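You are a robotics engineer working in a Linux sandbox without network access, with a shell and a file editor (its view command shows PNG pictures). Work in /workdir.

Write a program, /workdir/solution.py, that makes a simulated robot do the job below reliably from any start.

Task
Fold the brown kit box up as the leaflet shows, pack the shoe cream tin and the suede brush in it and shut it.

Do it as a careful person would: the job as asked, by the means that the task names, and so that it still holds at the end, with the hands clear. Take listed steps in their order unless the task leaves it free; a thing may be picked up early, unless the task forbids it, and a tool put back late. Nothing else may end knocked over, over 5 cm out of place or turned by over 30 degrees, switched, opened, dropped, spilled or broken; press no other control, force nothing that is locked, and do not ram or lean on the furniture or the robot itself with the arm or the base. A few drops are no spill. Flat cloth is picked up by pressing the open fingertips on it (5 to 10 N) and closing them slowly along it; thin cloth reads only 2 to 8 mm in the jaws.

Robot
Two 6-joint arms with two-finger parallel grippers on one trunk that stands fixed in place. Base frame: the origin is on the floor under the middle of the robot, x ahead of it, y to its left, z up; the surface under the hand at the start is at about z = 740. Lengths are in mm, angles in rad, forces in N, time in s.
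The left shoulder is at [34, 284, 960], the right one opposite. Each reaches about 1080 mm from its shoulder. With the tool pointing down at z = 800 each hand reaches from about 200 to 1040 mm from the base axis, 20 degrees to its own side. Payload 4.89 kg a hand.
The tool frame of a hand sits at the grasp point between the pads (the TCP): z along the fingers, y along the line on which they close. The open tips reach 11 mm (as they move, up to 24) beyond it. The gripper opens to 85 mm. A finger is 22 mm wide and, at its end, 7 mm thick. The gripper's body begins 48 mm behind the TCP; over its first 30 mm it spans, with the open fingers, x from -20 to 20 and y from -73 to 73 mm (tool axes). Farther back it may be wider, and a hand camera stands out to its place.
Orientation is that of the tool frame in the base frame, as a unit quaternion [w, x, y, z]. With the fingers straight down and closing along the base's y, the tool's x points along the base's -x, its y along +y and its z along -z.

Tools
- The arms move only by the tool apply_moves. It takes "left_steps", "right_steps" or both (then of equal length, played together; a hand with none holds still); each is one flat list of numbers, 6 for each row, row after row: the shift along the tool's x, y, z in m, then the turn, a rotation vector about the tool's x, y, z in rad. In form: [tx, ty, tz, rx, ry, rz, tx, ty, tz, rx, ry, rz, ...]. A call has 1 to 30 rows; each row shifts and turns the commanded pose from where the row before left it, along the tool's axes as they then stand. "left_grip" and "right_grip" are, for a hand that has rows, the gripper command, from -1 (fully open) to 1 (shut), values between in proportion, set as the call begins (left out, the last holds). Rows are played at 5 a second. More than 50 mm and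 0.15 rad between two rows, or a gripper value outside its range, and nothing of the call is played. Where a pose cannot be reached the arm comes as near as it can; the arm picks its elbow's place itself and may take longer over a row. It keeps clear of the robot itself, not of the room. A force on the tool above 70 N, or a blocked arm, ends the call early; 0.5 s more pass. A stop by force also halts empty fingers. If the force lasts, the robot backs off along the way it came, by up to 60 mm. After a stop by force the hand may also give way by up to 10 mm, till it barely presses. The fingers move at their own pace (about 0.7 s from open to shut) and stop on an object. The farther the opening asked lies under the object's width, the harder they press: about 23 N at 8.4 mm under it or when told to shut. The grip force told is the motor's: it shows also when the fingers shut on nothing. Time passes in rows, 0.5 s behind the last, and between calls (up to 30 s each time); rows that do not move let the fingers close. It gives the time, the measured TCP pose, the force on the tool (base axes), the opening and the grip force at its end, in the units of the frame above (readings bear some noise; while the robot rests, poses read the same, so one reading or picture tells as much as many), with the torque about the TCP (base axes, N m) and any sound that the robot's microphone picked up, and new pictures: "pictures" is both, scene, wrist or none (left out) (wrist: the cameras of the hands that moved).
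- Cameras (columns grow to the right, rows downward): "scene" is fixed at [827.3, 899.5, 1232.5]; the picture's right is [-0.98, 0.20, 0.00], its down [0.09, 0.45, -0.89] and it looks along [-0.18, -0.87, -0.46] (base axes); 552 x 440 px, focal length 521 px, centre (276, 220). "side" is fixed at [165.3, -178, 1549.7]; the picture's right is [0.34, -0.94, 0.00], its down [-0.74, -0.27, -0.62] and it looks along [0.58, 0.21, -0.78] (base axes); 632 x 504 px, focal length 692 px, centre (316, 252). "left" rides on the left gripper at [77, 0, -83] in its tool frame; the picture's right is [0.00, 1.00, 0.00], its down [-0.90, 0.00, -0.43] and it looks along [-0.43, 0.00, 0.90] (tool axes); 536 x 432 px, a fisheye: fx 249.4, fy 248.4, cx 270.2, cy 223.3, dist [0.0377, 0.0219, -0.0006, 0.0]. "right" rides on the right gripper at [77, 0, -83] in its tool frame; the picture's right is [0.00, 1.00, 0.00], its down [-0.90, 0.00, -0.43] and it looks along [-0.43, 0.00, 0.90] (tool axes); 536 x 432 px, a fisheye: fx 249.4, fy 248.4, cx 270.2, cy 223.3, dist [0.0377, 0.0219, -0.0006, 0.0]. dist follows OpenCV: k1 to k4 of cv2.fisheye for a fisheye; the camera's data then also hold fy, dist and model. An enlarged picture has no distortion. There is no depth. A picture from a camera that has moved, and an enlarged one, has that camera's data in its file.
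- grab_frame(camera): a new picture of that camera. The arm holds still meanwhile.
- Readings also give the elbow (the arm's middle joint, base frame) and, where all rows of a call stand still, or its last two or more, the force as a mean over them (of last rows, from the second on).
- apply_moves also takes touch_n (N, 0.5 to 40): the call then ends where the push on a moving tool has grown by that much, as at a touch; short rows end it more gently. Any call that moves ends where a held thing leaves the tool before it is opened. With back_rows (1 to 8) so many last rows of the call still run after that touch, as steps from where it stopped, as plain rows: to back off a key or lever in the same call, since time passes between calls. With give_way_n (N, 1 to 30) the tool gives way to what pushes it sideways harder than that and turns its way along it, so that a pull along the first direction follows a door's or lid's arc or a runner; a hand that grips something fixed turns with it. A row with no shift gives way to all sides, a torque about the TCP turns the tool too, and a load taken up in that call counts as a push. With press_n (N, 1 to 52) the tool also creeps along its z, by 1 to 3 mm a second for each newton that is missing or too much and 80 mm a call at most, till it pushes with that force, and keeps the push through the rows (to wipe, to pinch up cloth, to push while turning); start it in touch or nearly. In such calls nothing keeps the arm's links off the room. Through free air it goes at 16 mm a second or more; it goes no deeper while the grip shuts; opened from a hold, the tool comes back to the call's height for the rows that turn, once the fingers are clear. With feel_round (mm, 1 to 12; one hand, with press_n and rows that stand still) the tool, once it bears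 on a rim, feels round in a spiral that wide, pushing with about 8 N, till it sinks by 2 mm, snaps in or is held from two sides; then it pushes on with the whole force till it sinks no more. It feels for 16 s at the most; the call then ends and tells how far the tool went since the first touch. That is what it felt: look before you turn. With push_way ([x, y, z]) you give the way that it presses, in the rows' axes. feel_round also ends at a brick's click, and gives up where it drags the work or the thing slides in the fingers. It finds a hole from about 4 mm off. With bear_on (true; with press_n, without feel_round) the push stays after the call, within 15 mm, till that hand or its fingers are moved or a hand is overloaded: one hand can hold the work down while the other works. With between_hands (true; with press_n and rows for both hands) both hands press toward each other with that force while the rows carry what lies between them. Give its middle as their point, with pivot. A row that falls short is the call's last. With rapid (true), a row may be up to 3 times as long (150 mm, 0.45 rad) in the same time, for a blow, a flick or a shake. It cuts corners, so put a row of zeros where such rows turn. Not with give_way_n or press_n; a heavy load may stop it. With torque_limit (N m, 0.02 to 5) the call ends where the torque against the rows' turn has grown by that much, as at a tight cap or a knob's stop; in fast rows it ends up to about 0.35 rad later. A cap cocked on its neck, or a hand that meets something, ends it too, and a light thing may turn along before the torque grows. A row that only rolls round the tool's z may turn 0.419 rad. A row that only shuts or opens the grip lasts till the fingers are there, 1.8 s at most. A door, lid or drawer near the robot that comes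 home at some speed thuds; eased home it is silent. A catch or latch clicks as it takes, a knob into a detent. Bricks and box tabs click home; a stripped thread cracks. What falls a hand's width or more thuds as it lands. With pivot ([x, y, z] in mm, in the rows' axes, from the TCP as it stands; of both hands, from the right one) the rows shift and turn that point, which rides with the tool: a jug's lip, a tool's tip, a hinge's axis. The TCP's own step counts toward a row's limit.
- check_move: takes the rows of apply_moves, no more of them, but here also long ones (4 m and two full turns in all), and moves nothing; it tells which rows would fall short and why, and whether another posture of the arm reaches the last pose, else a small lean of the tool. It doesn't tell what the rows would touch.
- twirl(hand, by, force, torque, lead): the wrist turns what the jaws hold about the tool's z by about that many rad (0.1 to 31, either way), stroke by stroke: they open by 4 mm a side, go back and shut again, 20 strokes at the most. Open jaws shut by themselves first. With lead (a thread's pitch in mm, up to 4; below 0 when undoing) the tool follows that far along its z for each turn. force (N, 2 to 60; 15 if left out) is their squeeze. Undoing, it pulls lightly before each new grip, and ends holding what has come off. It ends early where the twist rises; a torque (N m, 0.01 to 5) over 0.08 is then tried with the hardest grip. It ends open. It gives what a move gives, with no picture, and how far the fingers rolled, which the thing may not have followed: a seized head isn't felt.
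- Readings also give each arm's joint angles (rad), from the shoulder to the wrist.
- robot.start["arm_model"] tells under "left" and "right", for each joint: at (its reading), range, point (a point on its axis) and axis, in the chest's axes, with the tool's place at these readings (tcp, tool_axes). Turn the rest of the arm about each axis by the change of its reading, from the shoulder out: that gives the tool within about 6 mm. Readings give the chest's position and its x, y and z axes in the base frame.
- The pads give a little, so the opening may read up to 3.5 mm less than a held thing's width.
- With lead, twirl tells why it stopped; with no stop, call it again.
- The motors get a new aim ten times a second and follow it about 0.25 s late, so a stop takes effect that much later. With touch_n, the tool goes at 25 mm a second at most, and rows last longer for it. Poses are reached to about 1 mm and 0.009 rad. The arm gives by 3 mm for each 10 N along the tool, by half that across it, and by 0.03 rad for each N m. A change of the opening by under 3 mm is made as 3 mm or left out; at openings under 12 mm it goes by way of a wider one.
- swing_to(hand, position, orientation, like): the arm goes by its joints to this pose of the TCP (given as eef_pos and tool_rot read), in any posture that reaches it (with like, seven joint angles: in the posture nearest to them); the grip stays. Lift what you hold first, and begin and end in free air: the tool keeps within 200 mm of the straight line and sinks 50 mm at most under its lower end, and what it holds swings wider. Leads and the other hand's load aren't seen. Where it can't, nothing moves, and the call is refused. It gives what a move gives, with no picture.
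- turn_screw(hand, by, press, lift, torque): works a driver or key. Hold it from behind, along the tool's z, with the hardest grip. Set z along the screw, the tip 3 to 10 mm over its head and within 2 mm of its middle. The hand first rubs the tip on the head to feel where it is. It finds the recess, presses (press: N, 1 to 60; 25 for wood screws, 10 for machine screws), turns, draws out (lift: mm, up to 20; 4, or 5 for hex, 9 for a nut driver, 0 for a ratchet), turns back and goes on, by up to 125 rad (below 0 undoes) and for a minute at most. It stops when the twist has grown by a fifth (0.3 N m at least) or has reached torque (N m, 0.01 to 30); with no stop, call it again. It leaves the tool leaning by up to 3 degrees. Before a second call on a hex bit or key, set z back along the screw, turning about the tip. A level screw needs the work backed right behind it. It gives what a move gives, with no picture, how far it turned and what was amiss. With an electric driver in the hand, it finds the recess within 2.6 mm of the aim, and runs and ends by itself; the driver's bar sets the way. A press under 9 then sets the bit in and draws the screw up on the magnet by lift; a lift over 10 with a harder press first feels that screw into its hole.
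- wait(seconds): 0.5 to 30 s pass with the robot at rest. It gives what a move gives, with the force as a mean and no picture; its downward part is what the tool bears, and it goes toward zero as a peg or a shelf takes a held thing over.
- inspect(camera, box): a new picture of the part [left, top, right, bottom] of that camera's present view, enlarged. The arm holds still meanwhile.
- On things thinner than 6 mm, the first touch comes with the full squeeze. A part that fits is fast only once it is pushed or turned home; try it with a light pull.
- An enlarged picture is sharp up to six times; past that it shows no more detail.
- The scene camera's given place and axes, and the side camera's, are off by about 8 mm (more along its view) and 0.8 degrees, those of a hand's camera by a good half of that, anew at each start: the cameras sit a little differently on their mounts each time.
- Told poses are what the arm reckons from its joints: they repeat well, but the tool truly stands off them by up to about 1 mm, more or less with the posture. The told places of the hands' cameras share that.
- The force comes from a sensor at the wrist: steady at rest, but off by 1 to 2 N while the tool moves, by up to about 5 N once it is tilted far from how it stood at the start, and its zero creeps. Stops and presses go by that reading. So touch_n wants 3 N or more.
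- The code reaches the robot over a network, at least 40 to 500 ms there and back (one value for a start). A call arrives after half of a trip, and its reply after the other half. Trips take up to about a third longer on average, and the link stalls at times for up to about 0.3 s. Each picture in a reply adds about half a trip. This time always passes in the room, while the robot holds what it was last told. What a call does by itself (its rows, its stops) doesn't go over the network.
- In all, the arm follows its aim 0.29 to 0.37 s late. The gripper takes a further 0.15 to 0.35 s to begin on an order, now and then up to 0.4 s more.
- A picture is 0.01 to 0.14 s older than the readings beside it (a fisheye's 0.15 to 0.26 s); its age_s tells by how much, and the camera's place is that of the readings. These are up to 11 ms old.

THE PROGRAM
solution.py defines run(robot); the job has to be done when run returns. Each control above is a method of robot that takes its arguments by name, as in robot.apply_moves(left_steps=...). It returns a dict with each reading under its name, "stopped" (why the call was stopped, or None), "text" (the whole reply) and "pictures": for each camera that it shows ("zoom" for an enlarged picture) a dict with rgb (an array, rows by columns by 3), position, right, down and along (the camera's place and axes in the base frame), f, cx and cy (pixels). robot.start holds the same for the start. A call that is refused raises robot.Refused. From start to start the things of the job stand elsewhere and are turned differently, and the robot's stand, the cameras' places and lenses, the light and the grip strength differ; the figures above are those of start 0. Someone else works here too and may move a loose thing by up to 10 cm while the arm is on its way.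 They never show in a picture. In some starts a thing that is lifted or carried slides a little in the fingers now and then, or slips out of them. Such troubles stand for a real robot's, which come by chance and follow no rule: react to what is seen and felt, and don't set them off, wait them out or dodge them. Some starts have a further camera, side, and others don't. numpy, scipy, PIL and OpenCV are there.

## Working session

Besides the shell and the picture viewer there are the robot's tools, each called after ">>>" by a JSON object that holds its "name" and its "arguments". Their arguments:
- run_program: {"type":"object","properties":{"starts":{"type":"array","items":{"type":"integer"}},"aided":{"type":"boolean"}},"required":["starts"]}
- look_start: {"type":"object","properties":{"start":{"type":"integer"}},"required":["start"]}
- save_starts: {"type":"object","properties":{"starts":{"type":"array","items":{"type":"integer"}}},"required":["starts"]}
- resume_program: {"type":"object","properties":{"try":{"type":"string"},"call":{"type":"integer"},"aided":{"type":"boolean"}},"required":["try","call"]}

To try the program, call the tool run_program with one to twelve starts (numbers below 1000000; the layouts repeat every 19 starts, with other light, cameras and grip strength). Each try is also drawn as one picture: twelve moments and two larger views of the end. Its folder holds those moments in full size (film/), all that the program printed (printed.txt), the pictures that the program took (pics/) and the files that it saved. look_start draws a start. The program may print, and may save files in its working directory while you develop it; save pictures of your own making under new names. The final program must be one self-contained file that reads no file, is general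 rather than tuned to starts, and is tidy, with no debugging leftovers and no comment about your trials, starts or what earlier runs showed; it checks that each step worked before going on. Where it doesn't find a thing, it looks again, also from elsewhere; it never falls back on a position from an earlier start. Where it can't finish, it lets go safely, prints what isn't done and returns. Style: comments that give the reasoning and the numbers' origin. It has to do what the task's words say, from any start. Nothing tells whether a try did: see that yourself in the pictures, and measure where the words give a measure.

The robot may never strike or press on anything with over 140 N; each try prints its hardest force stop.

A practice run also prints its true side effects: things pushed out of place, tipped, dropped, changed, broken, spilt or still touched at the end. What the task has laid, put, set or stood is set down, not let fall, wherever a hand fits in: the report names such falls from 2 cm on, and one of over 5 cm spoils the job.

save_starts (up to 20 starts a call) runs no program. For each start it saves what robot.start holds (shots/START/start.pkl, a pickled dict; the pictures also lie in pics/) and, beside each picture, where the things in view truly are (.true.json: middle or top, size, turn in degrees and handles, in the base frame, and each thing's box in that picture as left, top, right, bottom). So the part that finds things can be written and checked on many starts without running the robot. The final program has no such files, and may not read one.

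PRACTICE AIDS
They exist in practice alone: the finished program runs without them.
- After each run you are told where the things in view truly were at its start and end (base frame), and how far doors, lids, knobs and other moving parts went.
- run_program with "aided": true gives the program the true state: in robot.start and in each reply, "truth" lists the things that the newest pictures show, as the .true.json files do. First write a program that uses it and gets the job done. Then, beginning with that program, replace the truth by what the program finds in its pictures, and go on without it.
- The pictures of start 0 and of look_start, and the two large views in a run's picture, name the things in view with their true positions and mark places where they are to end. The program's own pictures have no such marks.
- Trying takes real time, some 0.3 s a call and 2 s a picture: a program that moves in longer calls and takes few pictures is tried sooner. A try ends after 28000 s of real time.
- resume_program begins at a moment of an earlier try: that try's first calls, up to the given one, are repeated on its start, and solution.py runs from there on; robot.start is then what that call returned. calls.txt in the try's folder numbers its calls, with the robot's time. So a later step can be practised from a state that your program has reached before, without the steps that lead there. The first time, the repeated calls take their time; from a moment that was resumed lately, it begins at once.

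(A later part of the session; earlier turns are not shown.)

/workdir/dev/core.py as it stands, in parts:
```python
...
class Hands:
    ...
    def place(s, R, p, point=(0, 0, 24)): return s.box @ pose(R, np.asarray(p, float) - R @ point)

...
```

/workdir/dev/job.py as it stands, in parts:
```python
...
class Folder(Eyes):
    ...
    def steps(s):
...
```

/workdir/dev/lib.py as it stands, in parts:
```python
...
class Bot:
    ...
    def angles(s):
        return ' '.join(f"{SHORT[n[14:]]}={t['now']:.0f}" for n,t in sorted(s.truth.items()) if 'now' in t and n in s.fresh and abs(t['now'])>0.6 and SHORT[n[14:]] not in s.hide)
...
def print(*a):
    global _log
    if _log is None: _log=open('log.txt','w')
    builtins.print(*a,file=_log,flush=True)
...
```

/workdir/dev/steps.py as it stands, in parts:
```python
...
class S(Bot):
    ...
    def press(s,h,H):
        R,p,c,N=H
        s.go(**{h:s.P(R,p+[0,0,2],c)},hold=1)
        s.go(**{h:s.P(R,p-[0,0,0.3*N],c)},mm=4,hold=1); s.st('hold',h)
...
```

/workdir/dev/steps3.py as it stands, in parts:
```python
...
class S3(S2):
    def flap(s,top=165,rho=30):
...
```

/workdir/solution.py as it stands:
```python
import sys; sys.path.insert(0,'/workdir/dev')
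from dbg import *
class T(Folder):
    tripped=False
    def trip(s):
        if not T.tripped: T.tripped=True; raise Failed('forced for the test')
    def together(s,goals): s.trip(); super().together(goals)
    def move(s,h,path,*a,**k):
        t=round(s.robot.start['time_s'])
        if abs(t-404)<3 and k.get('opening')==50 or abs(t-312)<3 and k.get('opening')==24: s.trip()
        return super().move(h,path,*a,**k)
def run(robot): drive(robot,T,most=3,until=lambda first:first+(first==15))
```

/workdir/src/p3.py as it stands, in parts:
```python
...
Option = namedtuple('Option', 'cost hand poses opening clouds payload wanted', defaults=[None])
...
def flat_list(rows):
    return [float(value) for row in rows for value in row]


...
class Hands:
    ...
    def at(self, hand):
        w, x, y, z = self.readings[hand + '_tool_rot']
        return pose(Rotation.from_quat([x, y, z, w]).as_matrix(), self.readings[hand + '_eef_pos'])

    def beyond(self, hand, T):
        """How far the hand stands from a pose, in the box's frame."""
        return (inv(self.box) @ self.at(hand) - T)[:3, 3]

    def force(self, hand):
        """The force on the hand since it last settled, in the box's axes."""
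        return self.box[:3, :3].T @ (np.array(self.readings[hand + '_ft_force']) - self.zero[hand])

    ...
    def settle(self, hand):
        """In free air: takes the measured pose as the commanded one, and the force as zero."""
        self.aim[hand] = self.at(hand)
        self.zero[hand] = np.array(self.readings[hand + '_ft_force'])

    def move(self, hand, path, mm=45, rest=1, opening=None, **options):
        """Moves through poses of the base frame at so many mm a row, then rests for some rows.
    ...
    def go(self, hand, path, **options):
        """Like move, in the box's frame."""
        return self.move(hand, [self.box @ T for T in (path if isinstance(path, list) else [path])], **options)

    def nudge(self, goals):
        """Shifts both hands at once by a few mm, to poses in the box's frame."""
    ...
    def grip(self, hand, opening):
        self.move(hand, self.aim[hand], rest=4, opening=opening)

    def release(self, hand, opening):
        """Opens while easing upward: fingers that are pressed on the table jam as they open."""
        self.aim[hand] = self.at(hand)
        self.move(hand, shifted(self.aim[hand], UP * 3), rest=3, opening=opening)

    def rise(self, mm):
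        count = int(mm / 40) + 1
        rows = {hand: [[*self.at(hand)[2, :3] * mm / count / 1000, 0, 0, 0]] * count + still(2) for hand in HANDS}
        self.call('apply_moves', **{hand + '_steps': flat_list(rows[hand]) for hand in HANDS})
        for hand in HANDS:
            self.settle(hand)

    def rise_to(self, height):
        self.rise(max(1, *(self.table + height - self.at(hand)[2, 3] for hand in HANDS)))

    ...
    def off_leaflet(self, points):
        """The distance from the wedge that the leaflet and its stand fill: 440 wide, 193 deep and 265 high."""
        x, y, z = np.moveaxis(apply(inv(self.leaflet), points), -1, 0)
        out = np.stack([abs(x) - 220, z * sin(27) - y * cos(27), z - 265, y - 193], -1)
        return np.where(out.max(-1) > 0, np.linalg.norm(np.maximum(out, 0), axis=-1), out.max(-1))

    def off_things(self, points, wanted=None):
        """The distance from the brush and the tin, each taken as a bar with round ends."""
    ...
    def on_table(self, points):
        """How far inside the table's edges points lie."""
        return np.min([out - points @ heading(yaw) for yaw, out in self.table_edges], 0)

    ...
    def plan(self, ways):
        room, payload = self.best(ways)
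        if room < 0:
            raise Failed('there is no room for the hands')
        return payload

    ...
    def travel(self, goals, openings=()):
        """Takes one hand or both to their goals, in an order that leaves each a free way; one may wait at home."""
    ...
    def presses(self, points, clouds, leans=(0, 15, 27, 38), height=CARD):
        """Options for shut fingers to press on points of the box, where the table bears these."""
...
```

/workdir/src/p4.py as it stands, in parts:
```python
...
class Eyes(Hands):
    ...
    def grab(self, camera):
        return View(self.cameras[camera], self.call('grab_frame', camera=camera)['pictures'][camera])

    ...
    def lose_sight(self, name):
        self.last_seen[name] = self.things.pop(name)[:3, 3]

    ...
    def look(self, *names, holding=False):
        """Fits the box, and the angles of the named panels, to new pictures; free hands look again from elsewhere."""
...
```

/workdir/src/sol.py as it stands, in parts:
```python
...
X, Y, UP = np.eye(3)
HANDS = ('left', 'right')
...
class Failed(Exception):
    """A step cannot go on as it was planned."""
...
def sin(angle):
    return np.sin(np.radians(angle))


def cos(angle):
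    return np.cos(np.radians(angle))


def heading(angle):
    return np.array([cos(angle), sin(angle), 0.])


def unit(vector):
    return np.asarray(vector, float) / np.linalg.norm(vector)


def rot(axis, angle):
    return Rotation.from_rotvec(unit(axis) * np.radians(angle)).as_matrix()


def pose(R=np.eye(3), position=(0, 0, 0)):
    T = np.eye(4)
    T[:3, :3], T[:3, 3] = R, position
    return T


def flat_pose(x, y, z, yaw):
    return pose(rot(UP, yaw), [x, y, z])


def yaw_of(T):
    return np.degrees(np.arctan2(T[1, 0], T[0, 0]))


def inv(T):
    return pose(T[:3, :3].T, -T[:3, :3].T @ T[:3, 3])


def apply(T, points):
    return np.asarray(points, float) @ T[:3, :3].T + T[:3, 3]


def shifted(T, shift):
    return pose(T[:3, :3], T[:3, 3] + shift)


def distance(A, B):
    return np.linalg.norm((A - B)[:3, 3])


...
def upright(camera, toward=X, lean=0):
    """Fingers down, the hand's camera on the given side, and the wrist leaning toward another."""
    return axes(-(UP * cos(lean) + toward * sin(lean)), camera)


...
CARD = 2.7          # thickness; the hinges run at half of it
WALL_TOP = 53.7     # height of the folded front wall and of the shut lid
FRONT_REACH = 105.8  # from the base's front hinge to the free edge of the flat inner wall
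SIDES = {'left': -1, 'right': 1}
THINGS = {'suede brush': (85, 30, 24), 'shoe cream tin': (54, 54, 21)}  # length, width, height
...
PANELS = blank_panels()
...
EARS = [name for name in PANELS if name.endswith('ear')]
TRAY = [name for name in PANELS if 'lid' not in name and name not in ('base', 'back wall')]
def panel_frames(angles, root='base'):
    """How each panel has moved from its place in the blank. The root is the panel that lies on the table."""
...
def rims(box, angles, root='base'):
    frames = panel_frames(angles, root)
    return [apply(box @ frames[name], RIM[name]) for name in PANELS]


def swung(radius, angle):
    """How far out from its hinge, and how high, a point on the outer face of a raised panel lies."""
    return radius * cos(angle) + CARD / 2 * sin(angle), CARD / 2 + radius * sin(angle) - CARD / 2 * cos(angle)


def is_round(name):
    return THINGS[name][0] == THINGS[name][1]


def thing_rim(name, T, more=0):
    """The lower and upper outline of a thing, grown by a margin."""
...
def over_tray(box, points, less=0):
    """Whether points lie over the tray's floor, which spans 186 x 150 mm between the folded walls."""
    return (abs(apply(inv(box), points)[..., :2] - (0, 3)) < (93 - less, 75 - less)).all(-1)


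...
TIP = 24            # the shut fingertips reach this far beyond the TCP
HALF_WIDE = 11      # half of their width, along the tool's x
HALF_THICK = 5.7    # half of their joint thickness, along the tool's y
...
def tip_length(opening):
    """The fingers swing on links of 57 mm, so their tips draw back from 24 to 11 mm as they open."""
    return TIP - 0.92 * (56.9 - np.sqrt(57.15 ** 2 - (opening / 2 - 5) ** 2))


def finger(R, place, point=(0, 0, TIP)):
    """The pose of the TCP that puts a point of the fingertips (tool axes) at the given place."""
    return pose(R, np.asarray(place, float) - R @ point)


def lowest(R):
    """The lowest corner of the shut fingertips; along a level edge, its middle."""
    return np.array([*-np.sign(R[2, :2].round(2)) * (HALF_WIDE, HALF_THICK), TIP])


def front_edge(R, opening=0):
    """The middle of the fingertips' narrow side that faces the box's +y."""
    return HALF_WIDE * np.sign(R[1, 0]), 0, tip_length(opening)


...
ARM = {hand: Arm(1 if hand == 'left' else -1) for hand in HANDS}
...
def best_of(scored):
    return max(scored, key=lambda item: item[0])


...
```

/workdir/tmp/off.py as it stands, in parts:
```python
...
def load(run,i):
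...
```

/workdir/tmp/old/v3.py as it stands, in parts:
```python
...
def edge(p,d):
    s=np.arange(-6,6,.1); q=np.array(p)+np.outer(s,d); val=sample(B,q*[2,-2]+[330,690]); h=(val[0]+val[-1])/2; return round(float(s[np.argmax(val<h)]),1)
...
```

```bash
cd /workdir; cat > src/p5.py <<'E'
# -------------------------------------------------------------------------------------------------------- folding

# For each kind of panel: its reach from the hinge, the angle to bend it to, how far behind the hinge the holder
# presses (so that both hands have room), and the places along the hinge at which to work, the best first.
# A side rests at about 80 from 150; any farther and its ears would be bent back on the flat walls. A wing has to
# rest at 90 to pass inside the side. The flap rests at about 66, so that it rubs on the front wall and holds the lid.
Crease = namedtuple('Crease', 'reach angle behind spots')
CREASES = {'side': Crease(51.2, 150, 148, (0, 35, -35)),
           'wing': Crease(43, 166, 112, (0, 30)),
           'flap': Crease(43.2, 125, 96, (0, 35, -35))}

# What a stretch of steps asks of the box's place (box frame): the points where fingers come down beside the card,
# those that the table has to bear, and a point that both arms have to reach, with its greatest distance from them.
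Zone = namedtuple('Zone', 'beside borne middle reach')
TRAY_ZONE = Zone([(sx * x, y, 0) for sx in (-1, 1) for x, y in ((167, 0), (140, 110), (140, -110))] + [(0, -205, 0)],
                 [(-96, 30, 0), (96, 30, 0), (-50, -80, 0), (50, -80, 0)], (0, 0, 0), 860)
LID_ZONE = Zone([(-154, 215, 0), (154, 215, 0), (0, 348, 0), (0, -105, 0)],
                [(x, y, 0) for x in (-50, 50) for y in (-80, 82, 215)], (0, 215, 0), 935)

# "act" does the step and tells whether it worked, "ways" gives its options, "result" the angles that it leaves.
Step = namedtuple('Step', 'label act ways result')
TRIES = 5


class Folder(Eyes):
    """The steps of the job. Each has a method that lists the hands' options and one that carries out the best."""

    def __init__(self, robot):
        super().__init__(robot)
        self.unsure = ()  # the panels whose angles have to be seen anew if the step breaks off

    # ------------------------------------------------------------------------------------ what the steps share

    def approach(self, goals, openings=()):
        """Brings hands to poses in the box's frame, and makes sure that the box is still there."""
        before, root = self.box, self.root
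        self.travel({hand: before @ T for hand, T in goals.items()}, openings)
        self.look(holding=any(self.load.values()))
        if self.root != root or max(distance(self.box @ T, before @ T) for T in goals.values()) > 10:
            raise Failed('the box has been moved')

    def bear(self, hand, newtons):
        """Keeps pressing down. The arm gives outward as it does, which a push of 0.22 inward makes up for."""
        T = self.aim[hand]
        way = unit(0.22 * unit((ARM[hand].shoulder - T[:3, 3]) * [1, 1, 0]) - UP)
        self.move(hand, T, rest=4, press_n=newtons, bear_on=True, push_way=flat_list([T[:3, :3].T @ way]))

    def hold(self, holder, stand, newtons, worker, ready):
        self.approach({holder: shifted(stand, UP * 25), worker: ready}, {holder: 0, worker: 0})
        self.go(holder, shifted(stand, UP * 1.5))
        self.bear(holder, newtons)

    def hold_lid(self, holder, stand, newtons, worker, ready):
        """Like hold; a lid that stands up is first pressed down along its arc, which rocks the tray up."""
        if self.root == 'lid':
            self.hold(holder, stand, newtons, worker, ready)
            return
        point = apply(stand, lowest(stand[:3, :3]))
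        arc = [shifted(stand, apply(panel_frames({'back wall': angle})['lid'], point) - point + UP * 1.5)
               for angle in np.linspace(self.angles['back wall'], 0, 6)]
        self.approach({holder: shifted(arc[0], UP * 25), worker: shifted(ready, UP * 110)}, {holder: 0, worker: 0})
        self.go(holder, arc, mm=10)
        self.bear(holder, newtons)
        self.root = 'lid'
        self.look(holding=True)
        self.go(worker, ready)

    def leave(self, *names):
        """Lifts the hands clear and sees where the named panels have come to rest."""
        self.rise(120)
        self.look(*names)
        self.unsure = ()

    def feel_beside(self, hand, tip, reach):
        """The height at which the fingertip meets the table beside an edge; under the card where that overhangs."""
        for r in (reach + 8, reach + 3):
            self.go(hand, tip(r, 6), rest=2)
            self.settle(hand)
            if self.go(hand, tip(r, -8), mm=2, touch_n=4):
                z = self.beyond(hand, tip(r, 0))[2]
                if z > 3.5:
                    raise Failed('something lies beside the edge')
                return z
        return -5

    def pry(self, hand, tip, out, reach, passes):
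        """Lifts a flat panel by friction: the fingers' narrow side pushes on its edge and rises along its arc.

        tip(r, z) is the pose with that side r out from the hinge and z high. Each pass gives the push, the angles
        of the arc, and the mm by which the finger follows inward as the card gives. Returns the table's height.
        """
        z, r = self.feel_beside(hand, tip, reach), reach + 1

        def on_arc(angle, more):
            inward = reach * (1 - cos(angle)) - CARD / 2 * sin(angle) + more
            return tip(r - inward, z + reach * sin(angle))

        for newtons, arc, follow in passes:
            self.go(hand, [tip(r + 4, z), tip(r, z)], mm=3, rest=2)
            for _ in range(8):
                missing = newtons - self.force(hand) @ out
                if missing < 1.5:
                    break
                r -= np.clip(missing / 3.5, 0.7, 3)  # arm and card together give by 1 mm for 3.5 N
                self.go(hand, tip(r, z), rest=2)
            self.go(hand, [on_arc(a, follow * min(1, a / 20)) for a in arc], mm=6, rest=2)
            rest = arc[-1] * 0.3
            back = [on_arc(a, follow * min(1, a / 20) - 2) for a in np.linspace(arc[-1], rest, 5)]
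            self.go(hand, back + [tip(r + 10, reach * sin(rest))], mm=10)
            r += 2
        return z

    # ----------------------------------------------------------------------------- sides, lid wings and tuck flap

    def crease_ways(self, name):
        panel, crease = PANELS[name], CREASES[name.split()[-1]]
        along = np.cross(UP, panel.out)
        touched = [name, panel.parent] + [ear for ear in EARS if PANELS[ear].parent == name]
        clouds = [self.cloud(without=touched, root=panel.parent)]

        def workers(origin):
            for hand, side, lean in itertools.product(HANDS, (1, -1), (0, 12, -12, 25, -25)):
                def tip(r, z, R=upright(side * panel.out, along, lean)):
                    corner = -HALF_WIDE * np.sign(R[:, 0] @ panel.out), lowest(R)[1], TIP
                    return finger(R, origin + panel.out * r + UP * z, corner)

                poses = [tip(crease.reach + 8, 0), tip(crease.reach, 70), tip(*swung(crease.reach - 13, crease.angle))]
                yield Option(abs(lean) * 0.3, hand, poses, 0, clouds, (hand, tip))

        for spot in crease.spots:
            origin = np.array([*panel.hinge, 0.]) + along * spot
            yield workers(origin), self.presses([(origin - panel.out * crease.behind)[:2]], clouds)

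    def crease(self, name):
        """Pries a panel up, bends it far over and lets it spring back. The holder's 35 N outweigh a push of 14."""
        (worker, tip), (holder, stand) = self.plan(self.crease_ways(name))
        panel, (reach, top, *_) = PANELS[name], CREASES[name.split()[-1]]
        on_lid, radius = panel.parent == 'lid', reach - 13
        (self.hold_lid if on_lid else self.hold)(holder, stand, 35, worker, tip(reach + 8, 55))
        self.unsure = (name,)
        if self.angles.get(name, 0) < 6:
            table = max(-2, self.pry(worker, tip, panel.out, reach, [(14, (2, 10, 18, 25, 30), 2)]))
        else:
            table = 0.5
            self.go(worker, tip(reach + 8, table), mm=15)
        # The edge now rests some mm high. The finger takes it again with its tip well below it, so that it cannot
        # slip off, and past the upright goes on with its tip on the outer face, 13 mm from the edge.
        lift = [tip(reach * cos(a) - inward, reach * sin(a) - below)
                for a, inward, below in ((20, 4, 8), (30, 4, 9), (40, 3, 12))]
        self.go(worker, [tip(reach + 6, table + 0.3), tip(reach - 3, table + 0.3)] + lift, mm=4)
        over = [tip(*swung(radius, a)) for a in np.linspace(90, top, 7)]
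        self.go(worker, [tip(reach * cos(55), reach * sin(55) - 15), tip(reach * cos(70), radius - 6)] + over,
                mm=6, rest=2)
        # On a wing each mm of height is 2 degrees, so what the arm has given is made up for.
        short = np.clip(self.beyond(worker, over[-1])[2] - table, 0, 4) if on_lid else 0
        self.go(worker, shifted(over[-1], -UP * short), rest=3)
        back = [tip(*swung(radius, a)) for a in np.linspace(top, 60, 6)]
        self.go(worker, back + [tip(reach * cos(55) + 4, z) for z in (swung(radius, 60)[1], 70)], mm=14)
        self.angles[name] = expected = 0.6 * (top - 14)
        self.leave(name, *['back wall'] * on_lid)
        return self.angles[name] > expected - 13

    def next_side(self):
        """Of the sides that are not up, the one with more room."""
        flat = [name for name in ('left side', 'right side') if self.angles.get(name, 0) < 65]
        return max(flat or ['right side'], key=lambda name: min(self.best(self.crease_ways(name))[0], 10))

    # ---------------------------------------------------------------------------------------------------- ears

    def ear_ways(self, name):
        sx, sy = np.sign(PANELS[name].hinge)
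        clouds = [self.cloud({name: 90})]

        def workers():
            for hand, camera in itertools.product(HANDS, (X, -X)):
                def beside_ear(angle, z=10, R=upright(camera, sx * X, 10)):
                    """On the ear's outer face, 38 mm from its hinge, leaning by 10 degrees as the side does."""
                    normal = np.array([sx * cos(angle), sy * sin(angle), 0])
                    point = np.array([sx * (98 + z * sin(10) - 38 * sin(angle)), sy * (78.2 + 38 * cos(angle)), z])
                    return finger(R, point + normal * (CARD / 2 + abs(normal) @ [HALF_WIDE, HALF_THICK, 0]))

                def beside_side(x, z, R=upright(camera)):
                    return finger(R, (sx * x, sy * 50, z))

                poses = [beside_ear(angle) for angle in (-32, 0, 90, 160)] + [beside_side(130, 35)]
                yield Option(0, hand, poses, 0, [None], (hand, beside_ear, beside_side))

        for point in ((-sx * 30, -sy * 20), (-sx * 55, -sy * 45), (sx * 20, -sy * 55)):
            yield workers(), self.presses([point], clouds)

    def ear(self, name):
        """Sweeps an ear in to 160 degrees, from where it springs back to about 90."""
        (worker, beside_ear, beside_side), (holder, stand) = self.plan(self.ear_ways(name))

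        def sweep(first, last, count):
            # The ear's tip is highest where it stands square to the leaning side.
            return [beside_ear(angle, np.interp(angle, (0, 95, 120, 160), (7, 22, 22, 14)))
                    for angle in np.linspace(first, last, count)]

        self.hold(holder, stand, 35, worker, beside_ear(-32, 75))
        self.unsure = name, PANELS[name].parent
        self.go(worker, beside_ear(-32, 7))
        self.go(worker, sweep(-10, 160, 14), mm=14, rest=3)
        self.go(worker, sweep(160, 65, 6) + [beside_ear(65, 75)], mm=20)
        if 'back' in name:
            # The side's hinge sticks within some degrees: pushed upright last, it rests at the upper end of these.
            self.go(worker, [beside_side(130, 75), beside_side(130, 35)])
            self.go(worker, beside_side(106.5, 35), mm=6, rest=3)
            self.go(worker, beside_side(125, 35))
        self.angles[name] = 89
        self.leave(*self.unsure)
        return self.angles[name] > 70

    # ---------------------------------------------------------------------------------------------- front wall

    def pinches(self, sx, places):
        """Poses in which the jaws hold a side just past the upright, with their tips 4 mm over the table."""
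        for hand, y, camera, lean in itertools.product(HANDS, places, (Y, -Y), (0, 14, 26)):
            R = rot(Y, -1.5 * sx) @ upright(camera, Y * np.sign(y), lean)
            point = (sx * 96.5, y - np.sign(y) * lean * 0.3, 4)
            yield lean * 0.2, hand, finger(R, point, (lowest(R)[0] if lean else 0, 0, TIP))

    def front_ways(self):
        """The holder pinches one side upright, whose edge then stops the front wall at 90 degrees."""
        clouds = [self.cloud(without=('base', 'left side', 'right side', 'left back ear', 'right back ear'))]

        def workers(sx):
            for hand, camera, turn in itertools.product(HANDS, (90, -90), (90, -90)):
                def tip(r, z, x=-sx * 10, opening=0, R=upright(heading(camera))):
                    """The fingers' narrow side r out from the front hinge; the jaws close along the wall."""
                    return finger(R, (x, -81.7 - r, z), front_edge(R, opening))

                def astride(y, z, opening=50, part=1, camera=camera, turn=turn):
                    """The inner pad at y, after the hand has swivelled round it to close across the wall."""
                    inner = np.sign(upright(heading(camera + turn))[1, 1])
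                    x = inner * upright(heading(camera))[0, 1] * 25 - sx * 10
                    return finger(upright(heading(camera + turn * part)), (x, y, z),
                                  (0, inner * opening / 2, tip_length(opening)))

                poses = [tip(113, 0, sx * 16), tip(-45, 55, opening=50),
                         astride(-43, 55, part=0.5), astride(-40, 55), astride(-50, 17)]
                yield Option(0, hand, poses, 50, [None], (hand, tip, astride, sx))

        for sx in (-1, 1):
            yield workers(sx), (Option(cost, hand, [stand], 45, clouds, (hand, stand))
                                for cost, hand, stand in self.pinches(sx, [30]))

    def roll_wall(self, hand, tip):
        """Pushes the raised front wall upright, then bends the inner wall level.

        The finger works only 22 mm from the top crease. From farther out the second crease would yield first.
        """
        self.go(hand, tip(FRONT_REACH + 8, 8))
        arc = [tip(FRONT_REACH * cos(a) + CARD / 2, FRONT_REACH * sin(a) - 14) for a in (12, 25, 40, 55, 70)]
        self.go(hand, arc + [tip(15, 75)], mm=10)
        back = 0
        for angle in (0, 15, 30, 45, 60, 75, 90, 90):
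            r, z = CARD / 2 * cos(angle) - 22 * sin(angle), 53 + 22 * cos(angle) + CARD / 2 * sin(angle) - angle / 60
            self.go(hand, tip(r + back, z), mm=4, rest=2)
            # A wall that is dragged inward levers the ears in under the inner wall, so the finger eases back.
            if angle >= 60:
                back += np.clip(-0.5 * self.force(hand)[1], 0, 2.5)
        if self.force(hand)[2] < 3:
            raise Failed('the front wall has not come up')

    def close_wall(self, hand, astride, stations):
        """Goes down astride the wall while the jaws close, which swings the inner wall down. Returns the wall's y.

        A station is the inner pad's y, the tips' height and the opening.
        """
        for y, z, opening in (*stations, (-56, 10, 28)):
            for _ in range(3):  # the call ends early where the card springs away from a pad
                if not self.go(hand, astride(y, z, opening), mm=5, rest=3, opening=opening):
                    break
        # The shut jaws draw the tabs forward to their slots; the two walls then measure under 12 mm.
        z = 10
        for y in np.arange(-78.4, -92, -2.5):
            self.go(hand, astride(y, z, 0), mm=3, rest=4, opening=0)
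            z += np.clip(self.force(hand)[2] / 4, -1, 2)
            if self.width(hand) < 12:
                return min(y + self.beyond(hand, astride(y, z, 0))[1], -74)
            if 'click' in self.heard or self.force(hand)[1] > 15:
                break
        return -77

    def seat_tabs(self, hand, astride, y):
        """Presses on the wall's top. The tabs click in at about 6 N, and 22 N flatten the top."""
        self.go(hand, astride(y + 12, 14, 24), rest=3, opening=24)
        self.go(hand, astride(y + 12, 70, 24), mm=20)
        self.go(hand, astride(y + 2, 64, 0), rest=4, opening=0)
        self.settle(hand)
        for z in (54, 49, 44, 41, 38):
            self.go(hand, astride(y + 2, z, 0), mm=3, rest=2)
            if self.force(hand)[2] > 22:
                break
        self.go(hand, astride(y + 2, 75, 0), mm=10)

    def front(self):
        """Raises the front wall and rolls the inner wall over the ears, going on from the state that they are in."""
        (worker, tip, astride, sx), (holder, stand) = self.plan(self.front_ways())
        wall, bent = self.angles.get('front wall', 0), self.angles.get('inner wall', 0) > 30
        stands, outside = wall > 80, FRONT_REACH + 8
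        self.approach({holder: shifted(stand, UP * 70), worker: tip(outside, 55, sx * 16)}, {holder: 45, worker: 0})
        self.go(holder, stand)
        self.grip(holder, 0)
        self.bear(holder, 35)
        self.angles['left side' if sx < 0 else 'right side'] = 91
        self.look(holding=True)
        self.unsure, self.heard = ('front wall', 'left side', 'right side'), ''
        if stands:
            self.go(worker, [tip(outside, 80), tip(-45, 80)])
        elif bent:  # the finger pushes the wall upright by its face and rides over the top
            self.go(worker, [tip(outside, 12), tip(55, 12)])
            self.go(worker, [tip(35, 24), tip(15, 40), tip(CARD / 2, 46), tip(-2, 54), tip(-22, 53)], mm=4, rest=2)
        else:
            if wall < 15:  # three panels in a row buckle and slip at 25 degrees, so a first pass only loosens them
                passes = (12, (2, 10, 16, 21), 3), (9, (2, 10, 20, 30, 40, 50, 55), 3)
                self.pry(worker, lambda r, z: tip(r, z, sx * 16), -Y, FRONT_REACH, passes)
            self.roll_wall(worker, tip)
        # One finger keeps the inner wall down while the hand opens and swivels round it.
        z = 80 if stands else WALL_TOP
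        self.go(worker, tip(-45, z), mm=8)
        self.go(worker, tip(-45, z, opening=50), rest=3, opening=50)
        self.go(worker, [astride(-48 + 8 * part, z, part=part) for part in np.linspace(0, 1, 7)])
        stations = [(-53, 70, 31)] if stands else [(-40, 42, 50), (-41, 36, 44), (-46, 28, 38)]
        self.seat_tabs(worker, astride, self.close_wall(worker, astride, stations + [(-53, 20, 31)]))
        self.release(holder, 30)
        self.angles.update(dict.fromkeys(TRAY, 90))
        self.leave('front wall')
        # A wall that stood by itself before this press may have clicked in then.
        if self.angles['front wall'] > 80 and ('click' in self.heard or stands):
            self.angles.update(dict.fromkeys(TRAY, 90))
            self.locked = TRAY
        return bool(self.locked)

    # ----------------------------------------------------------------------------------------------- back wall

    def back_ways(self):
        clouds = [self.cloud({'back wall': angle}, root='lid') for angle in (0, 45, 70, 88)]

        def workers():
            for hand, camera in itertools.product(HANDS, (Y, -Y)):
                def tip(angle, press, R=upright(camera)):
                    """20 mm up the front wall, which is 164.75 mm from the back hinge, less the press."""
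                    r = 164.75 - press
                    y, z = 81.7 - r * cos(angle) + 20 * sin(angle), CARD / 2 + r * sin(angle) + 20 * cos(angle)
                    return finger(R, (0, y, z), front_edge(R))

                yield Option(0, hand, [tip(angle, -8) for angle in (0, 45, 70, 88)], 0, clouds, (hand, tip))

        yield workers(), self.presses([(0, 120)], clouds)

    def back(self):
        """Creases the back wall by holding it down and rocking the tray up to it; that leaves the lid flat."""
        (worker, tip), (holder, stand) = self.plan(self.back_ways())
        self.hold(holder, stand, 30, worker, shifted(tip(0, -10), UP * 45))
        self.unsure = ('back wall',)
        self.go(worker, tip(0, -10))
        self.go(worker, tip(0, 3), mm=4, rest=2)
        for first, last in ((0, 30), (30, 50), (50, 70), (70, 88)):
            self.go(worker, [tip(angle, 3) for angle in np.linspace(first, last, 5)[1:]], mm=15, rest=2)
        self.go(worker, [tip(angle, 3) for angle in np.linspace(88, 42, 8)], mm=15, rest=2)
        self.go(worker, [tip(42, -10), tip(42, -60)], mm=8)
        self.angles['back wall'] = 30  # under the tray's weight
        self.leave('back wall')
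        return self.angles['back wall'] > 15

    # ------------------------------------------------------------------------------------------ moving the box

    def rocked(self, part=1):
        """The base's pose while the box rests on its lid, or that far on the way there."""
        return panel_frames({'back wall': self.angles.get('back wall', 0) * part}, self.root)['base']

    def carry_ways(self, goal):
        def options(side, sx):
            cloud = self.cloud(without=['base'] + [name for name in TRAY if side in name])
            for cost, hand, grasp in self.pinches(sx, (20, -20)):
                poses = [self.rocked() @ shifted(grasp, UP * 72), self.rocked() @ grasp, inv(self.box) @ goal @ grasp]
                yield Option(cost, hand, poses, 45, [None, cloud, None], (hand, shifted(grasp, UP * 12)))

        yield [[option for side, sx in SIDES.items() if self.angles.get(side + ' side', 0) > 60
                for option in options(side, sx)]]

    def carry(self, goal):
        """Slides the box over the table by one side, and leaves it on its base."""
        hand, grasp = self.plan(self.carry_ways(goal))
        self.approach({hand: self.rocked() @ shifted(grasp, UP * 60)}, {hand: 45})
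        self.go(hand, self.rocked() @ grasp)
        self.grip(hand, 0)
        turn, shift = yaw_of(inv(self.box) @ goal), (goal - self.box)[:3, 3]
        self.move(hand, [shifted(self.box @ pose(rot(UP, turn * part)), shift * part) @ self.rocked(1 - part) @ grasp
                         for part in np.linspace(0, 1, 9)], mm=15, rest=2)
        self.grip(hand, 30)
        self.box = goal
        self.move(hand, shifted(self.aim[hand], UP * 150), rest=2)
        self.look()

    def set_down(self):
        if self.root == 'lid':
            self.carry(self.box)
        return self.root == 'base'

    def outlook(self, box, steps, zone):
        """The least room that these steps would have, were the box to lie there."""
        kept = self.box, self.angles
        self.box, self.angles = box, dict(self.angles)
        least = self.on_table(apply(box, zone.borne)).min()
        for step in steps:
            if least > -20:
                least = min(least, self.best(step.ways())[0])
                self.angles.update(step.result)
        self.box, self.angles = kept
        return least

    def places(self, zone):
        """Places to which the box can slide without touching anything; the roomy and near ones first."""
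        card = np.concatenate(rims(np.eye(4), self.angles), 1)[0, ::2]
        card = card[card[:, 2] < 25]  # what is higher passes over the things
        shifts = np.array([(x, y, 0) for x, y in itertools.product(np.arange(-240, 241, 20.), repeat=2)])

        def moved(points, turn, part=1):
            return apply(self.box @ pose(rot(UP, turn * part)), np.reshape(points, (-1, 3))) + part * shifts[:, None]

        def clear(points):
            return np.minimum(self.off_leaflet(points), self.off_things(points)).min(-1)

        least, found = min(clear(apply(self.box, card)) - 1, 10), []
        for turn in range(-120, 121, 10):
            far = np.max([np.linalg.norm(moved(zone.middle, turn)[:, 0, :2] - arm.shoulder[:2], axis=1)
                          for arm in ARM.values()], 0)
            room = np.min([clear(moved(zone.beside, turn)) - 25, self.on_table(moved(zone.borne, turn)).min(1) - 10,
                           zone.reach - far, clear(moved(card, turn)) - 5], 0).clip(max=30)
            on_the_way = np.linspace(0, 1, 5 + abs(turn) // 12)[1:]
            free = np.min([clear(moved(card, turn, part)) for part in on_the_way], 0) > least
            score = room - 0.04 * np.linalg.norm(shifts, axis=1) - 0.15 * abs(turn) + 0.02 * (zone.reach - far)
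            found += [(score[i], shifted(self.box @ pose(rot(UP, turn)), shifts[i]))
                      for i in np.argsort(-score) if free[i] and room[i] > -10][:2]
        return [T for _, T in sorted(found, key=lambda item: -item[0])]

    def make_room(self, steps, zone):
        """Moves the box if the coming steps have under 10 mm of room, and another place gives them more."""
        now = self.outlook(self.box, steps, zone)
        if now > 10:
            return
        best = now + 4, None
        for box in self.places(zone)[:25]:
            best = best_of([best, (min(self.outlook(box, steps, zone), self.best(self.carry_ways(box))[0]), box)])
            if best[0] > 11:
                break
        if best[1] is not None:
            self.carry(best[1])

    # ------------------------------------------------------------------------------------------------- packing

    def in_tray(self, points, less=0):
        return over_tray(self.box, points, less).all()

    def stowed(self, name):
        """Whether a thing lies in the tray with 8 mm to spare for the wings and the flap."""
        return self.in_tray(thing_rim(name, self.things[name]), 8)

    def pack_ways(self, name):
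        if name not in self.things:  # it has to be found first; till then any place with a grasp of the box will do
            yield from self.carry_ways(self.box)
            return
        width, T = THINGS[name][1], inv(self.box) @ self.things[name]
        clouds = [self.cloud(without=['base'], root='base')]
        # The things lie side by side, each with room for the open jaws.
        packed = [(inv(self.box) @ place)[0, 3] for other, place in self.things.items()
                  if other != name and self.in_tray(place[:3, 3])]
        x = -38 * np.sign(packed[0]) if packed else 45
        turns, yaws = (range(0, 360, 30), (90, 270, 0, 180)) if is_round(name) else ((0, 180), (90, 270))

        def options():
            for hand, turn, yaw in itertools.product(HANDS, turns, yaws):
                grasp = pose(upright(heading(turn)), UP * (tip_length(width) + 4))  # the tips 4 mm over the ground
                put = flat_pose(x, 0, CARD, yaw - turn) @ grasp
                jaws = [(a * HALF_WIDE, b * (width / 2 + 18), 0) for a in (-1, 1) for b in (-1, 1)]
                if self.in_tray(apply(self.things[name] @ grasp, jaws)) or not self.in_tray(self.things[name][:3, 3]):
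                    poses = [T @ grasp, shifted(T @ grasp, UP * 70), put]
                    yield Option(0, hand, poses, width + 22, clouds, (hand, grasp, put), name)

        yield [options()]

    def pick(self, name, hand, grasp):
        """Looks at the thing from close by and takes it. Returns the pose in which it was taken."""
        before, width = self.things[name], THINGS[name][1]
        self.travel({hand: shifted(before @ grasp, UP * 90)}, {hand: 85})
        self.spot(name, [self.grab(hand)])
        change = inv(before) @ self.things[name]
        turn = 0 if is_round(name) else (yaw_of(change) + 90) % 180 - 90
        taken = before @ flat_pose(*change[:2, 3], 0, turn) @ grasp
        if distance(taken, before @ grasp) > 10 or abs(turn) > 12 or distance(self.at(hand), taken) > 125:
            raise Failed(f'the {name} has been moved')
        self.move(hand, shifted(taken, UP * 35), rest=2, opening=width + 22)
        self.lose_sight(name)
        if self.move(hand, taken, mm=5, touch_n=6) and (self.at(hand) - taken)[2, 3] > 6:
            raise Failed(f'a finger came down on the {name}')
        self.grip(hand, 0)
        if not -8 < self.width(hand) - width < 5:  # on its side the brush is 6 mm narrower
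            raise Failed(f'the jaws have missed the {name}')
        self.load[hand] = name
        return taken

    def lay(self, hand, goal):
        """Lowers the load till it touches, and only then lets it go."""
        name = self.load[hand]
        self.move(hand, shifted(goal, UP * 25), mm=20, rest=2)
        self.settle(hand)
        if not self.move(hand, shifted(goal, -UP * 8), mm=3, touch_n=4):
            raise Failed(f'the {name} met no ground')
        self.load[hand], self.last_seen[name] = None, goal[:3, 3]
        self.grip(hand, THINGS[name][1] + 16)
        self.move(hand, shifted(goal, UP * 150), rest=2)

    def pack(self, name):
        if name not in self.things:
            self.spot(name)
        # What has slipped into the tray stays there if it is not in the lid's way or the jaws cannot get at it.
        inside = self.in_tray(thing_rim(name, self.things[name], -6))
        if self.stowed(name) or inside and self.best(self.pack_ways(name))[0] < 0:
            return True
        hand, grasp, put = self.plan(self.pack_ways(name))
        taken = self.pick(name, hand, grasp)
        try:
            self.move(hand, shifted(taken, UP * 70), mm=20)
            self.approach({hand: shifted(put, UP * 70)})
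            self.lay(hand, self.box @ put)
        except Failed:
            if self.load[hand]:
                self.travel({hand: shifted(taken, UP * 70)})
                self.lay(hand, taken)
            raise
        self.spot(name, [self.grab(hand)])
        return self.stowed(name)

    # ----------------------------------------------------------------------------------------------------- lid

    def lid_way(self):
        """Stages (back wall, lid, the finger's distance from the lid's hinge) till the wings have entered.

        The finger ends 55 mm from the hinge, which leaves the other hand room at the flap.
        """
        wall, lid = self.angles.get('back wall', 30), self.angles.get('lid', 0)
        raising = [(angle, lid, 134) for angle in (wall - 8, *np.linspace(wall, 90, 7))]
        return raising + [(90, angle, np.interp(angle, (10, 35, 60), (134, 120, 55)))
                          for angle in np.linspace(min(lid, 55), 60, 10)]

    def shut_ways(self):
        def workers():
            for hand, camera, lean in itertools.product(HANDS, range(0, 360, 30), (0, 12)):
                def on_lid(wall, lid, r, R=upright(heading(camera), Y, lean)):
                    """While the lid leans back, the finger's side pushes its far edge; then the tip its face."""
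                    frame = panel_frames({'back wall': wall, 'lid': lid})['lid']
                    point = apply(frame, [0, 287, 0]) - UP * 20 if wall + lid < 90 else apply(frame, [0, 132.7 + r, 0])
                    return finger(R, point, (*-np.sign(R[1, :2].round(2)) * (HALF_WIDE, HALF_THICK), TIP))

                poses = [on_lid(*stage) for stage in self.lid_way()[::3] + [(90, 77, 55)]]
                yield Option(lean * 0.2 + 4 * abs(cos(camera)), hand, poses, 0, [None], (hand, on_lid))

        def guides():
            for hand, camera, lean in itertools.product(HANDS, (Y, -Y), (26, 32)):  # leaning out of the lid's way
                def tip(y, z, R=upright(camera, -Y, lean)):
                    return finger(R, (0, y, z), front_edge(R))

                yield Option(lean * 0.3, hand, [tip(-75, 57), tip(-62, 103), tip(-110, 125)], 0, [None],
                             (hand, tip, lean))

        yield workers(), guides()

    def tuck_flap(self, worker, on_lid, guide, tip):
        """At 68 degrees the flap's edge is just above the front wall. The guide bends it in as the lid comes down."""
        def on_flap(lid, flap, r):
            frame = panel_frames({'back wall': 90, 'lid': lid, 'lid flap': flap})['lid flap']
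            return tip(*apply(frame, [0, 285.8 + r, 0])[1:])

        self.go(guide, [tip(-125, 120), on_flap(68, 20, 38)])
        self.go(worker, on_lid(90, 68, 55), mm=3)
        self.go(guide, [on_flap(68, flap, 38 - max(0, flap - 65) / 7) for flap in (40, 60, 75, 90, 100)], mm=5, rest=3)
        lid, deeper = 68, 0
        while lid < 78:
            # The lid alone takes about 5 N here; at 11 the flap's edge stands on the wall.
            if self.force(worker)[2] < 11:
                lid += 2
            elif deeper < 15:
                deeper += 2.5
            else:
                raise Failed('the flap does not go in')
            self.nudge({guide: shifted(on_flap(lid, 100 + (lid - 68) / 3, 33 - (lid - 68)), Y * deeper),
                        worker: on_lid(90, lid, 55)})
        self.go(worker, on_lid(90, 81, 55), mm=2)
        self.go(guide, [tip(-85, 72), tip(-150, 110)], mm=15)

    def shut(self):
        """The guide holds the front wall down till the wings are in; before that the box would slide away."""
        (worker, on_lid), (guide, tip, lean) = self.plan(self.shut_ways())
        way = [on_lid(*stage) for stage in self.lid_way()]
        self.hold(guide, tip(-75, 53.5 + 8 * np.tan(np.radians(lean))), 25, worker, shifted(way[0], Y * 12))
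        self.unsure = 'back wall', 'lid', 'lid flap'
        self.go(worker, way[:11], mm=15, rest=2)
        if self.go(worker, way[11:], mm=8, touch_n=15):
            raise Failed('a wing has caught on a side')
        self.aim[guide] = self.at(guide)
        self.go(guide, [tip(-85, 75), tip(-120, 85)], mm=15, rest=2)
        self.settle(guide)
        self.tuck_flap(worker, on_lid, guide, tip)
        for lid in (84, 87, 90):
            self.go(worker, on_lid(90, lid, 55), mm=2, rest=3)
            if self.force(worker)[2] > 9:
                break
        self.go(worker, shifted(on_lid(90, 75, 55), Y * 10), mm=5)
        self.go(worker, on_lid(90, 0, 90))
        self.angles.update({'back wall': 90, 'lid': 90, 'lid flap': 88})
        self.leave('lid', 'back wall')
        return self.angles['back wall'] + self.angles['lid'] > 166

    def press_ways(self):
        """The fingertips lie across the lid's front edge and the wall's top, which stops them with the lid flush."""
        options = self.presses([(0, -73)], [None], (0, 15), WALL_TOP)
        yield [[option for option in options if abs(option.poses[0][1, 0]) > 0.9]]

    def press_lid(self):
        hand, stand = self.plan(self.press_ways())
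        self.approach({hand: shifted(stand, UP * 60)}, {hand: 0})
        self.unsure = 'lid', 'back wall'
        self.go(hand, shifted(stand, UP * 30), rest=2)
        self.settle(hand)
        self.go(hand, shifted(stand, -UP * 6), mm=3, touch_n=10)
        flush = self.beyond(hand, stand)[2] < 4
        self.go(hand, shifted(stand, UP * 20), mm=5)
        self.leave(*self.unsure)
        return flush and self.angles['back wall'] + self.angles['lid'] > 172

    # ------------------------------------------------------------------------------------------- the whole job

    def stretches(self):
        """The steps in their order, in stretches that are each done with the box at one place."""
        def each(names, label, act, ways, angle=None):
            return [Step(f'{name} {label}', lambda name=name: act(name), lambda name=name: ways(name),
                         {} if angle is None else {name: angle}) for name in names]

        def side(label):
            return Step(label, lambda: self.crease(self.next_side()), lambda: self.crease_ways(self.next_side()),
                        {'left side': 80, 'right side': 80})

        # The box can be moved only once a side is up to take it by.
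        start = [Step('things found', self.survey, None, {}), side('first side up')]
        tray = [side('second side up'), *each(EARS, 'in', self.ear, self.ear_ways, 90),
                Step('front wall up and rolled over', self.front, self.front_ways, {})]
        lid = [Step('back wall up', self.back, self.back_ways, {'back wall': 30}),
               *each(('right lid wing', 'left lid wing', 'lid flap'), 'in', self.crease, self.crease_ways, 87),
               Step('tray set down', self.set_down, lambda: self.carry_ways(self.box), {}),
               *each(THINGS, 'packed', self.pack, self.pack_ways),
               Step('lid shut', self.shut, self.shut_ways, {}),
               Step('lid pressed home', self.press_lid, self.press_ways, {})]
        return (start, None), (tray, TRAY_ZONE), (lid, LID_ZONE)

    def let_go(self):
        """Sets down what is carried, opens jaws that hold something, and lifts the hands clear."""
        for hand in HANDS:
            self.aim[hand] = self.at(hand)
            if self.load[hand]:
                self.load[hand] = None
                self.move(hand, shifted(self.aim[hand], UP * (self.table + 15 - self.aim[hand][2, 3])), mm=5, touch_n=4)
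            if self.width(hand) > self.opening[hand] + 1.5:
                self.release(hand, min(85, self.width(hand) + 20))
        self.rise_to(170)

    def attempt(self, steps, zone, first):
        """Does the first of these steps. After a failure it looks at the state of things and goes on from there."""
        for again in range(TRIES):
            try:
                if again and self.box is not None:
                    self.let_go()
                    self.look(*self.unsure)
                if zone and (first or again):
                    self.make_room(steps, zone)
                if steps[0].act():
                    return True
                print(f'{steps[0].label}: not yet')
            except (Failed, self.robot.Refused) as why:
                print(f'{steps[0].label}: {why}')
        return False


def run(robot):
    folder = Folder(robot)
    jobs = [(steps[i:], zone, i == 0) for steps, zone in folder.stretches() for i in range(len(steps))]
    while jobs and folder.attempt(*jobs[0]):
        jobs.pop(0)
    if not jobs:
        print('The box is folded, packed and shut.')
        return
    try:
        folder.let_go()
    except (Failed, robot.Refused) as why:
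        print(f'while letting go: {why}')
    print('Not done:', ', '.join(steps[0].label for steps, *_ in jobs))
E
cat > src/build.sh <<'E'
#!/bin/bash
# build.sh : tidy single file -> /workdir/src/sol.py ; build.sh final : also copy it to solution.py
cd /workdir/src; cat p1.py p2.py p3.py p4.py p5.py > sol.py; python3 -c "import sol" && awk 'length>120{print FILENAME": long line "FNR}' sol.py; python3 -m pyflakes sol.py 2>/dev/null
[ "$1" = final ] && cp sol.py ../solution.py; wc -l sol.py
E
chmod +x src/build.sh; src/build.sh
```

```text
1823 sol.py
```

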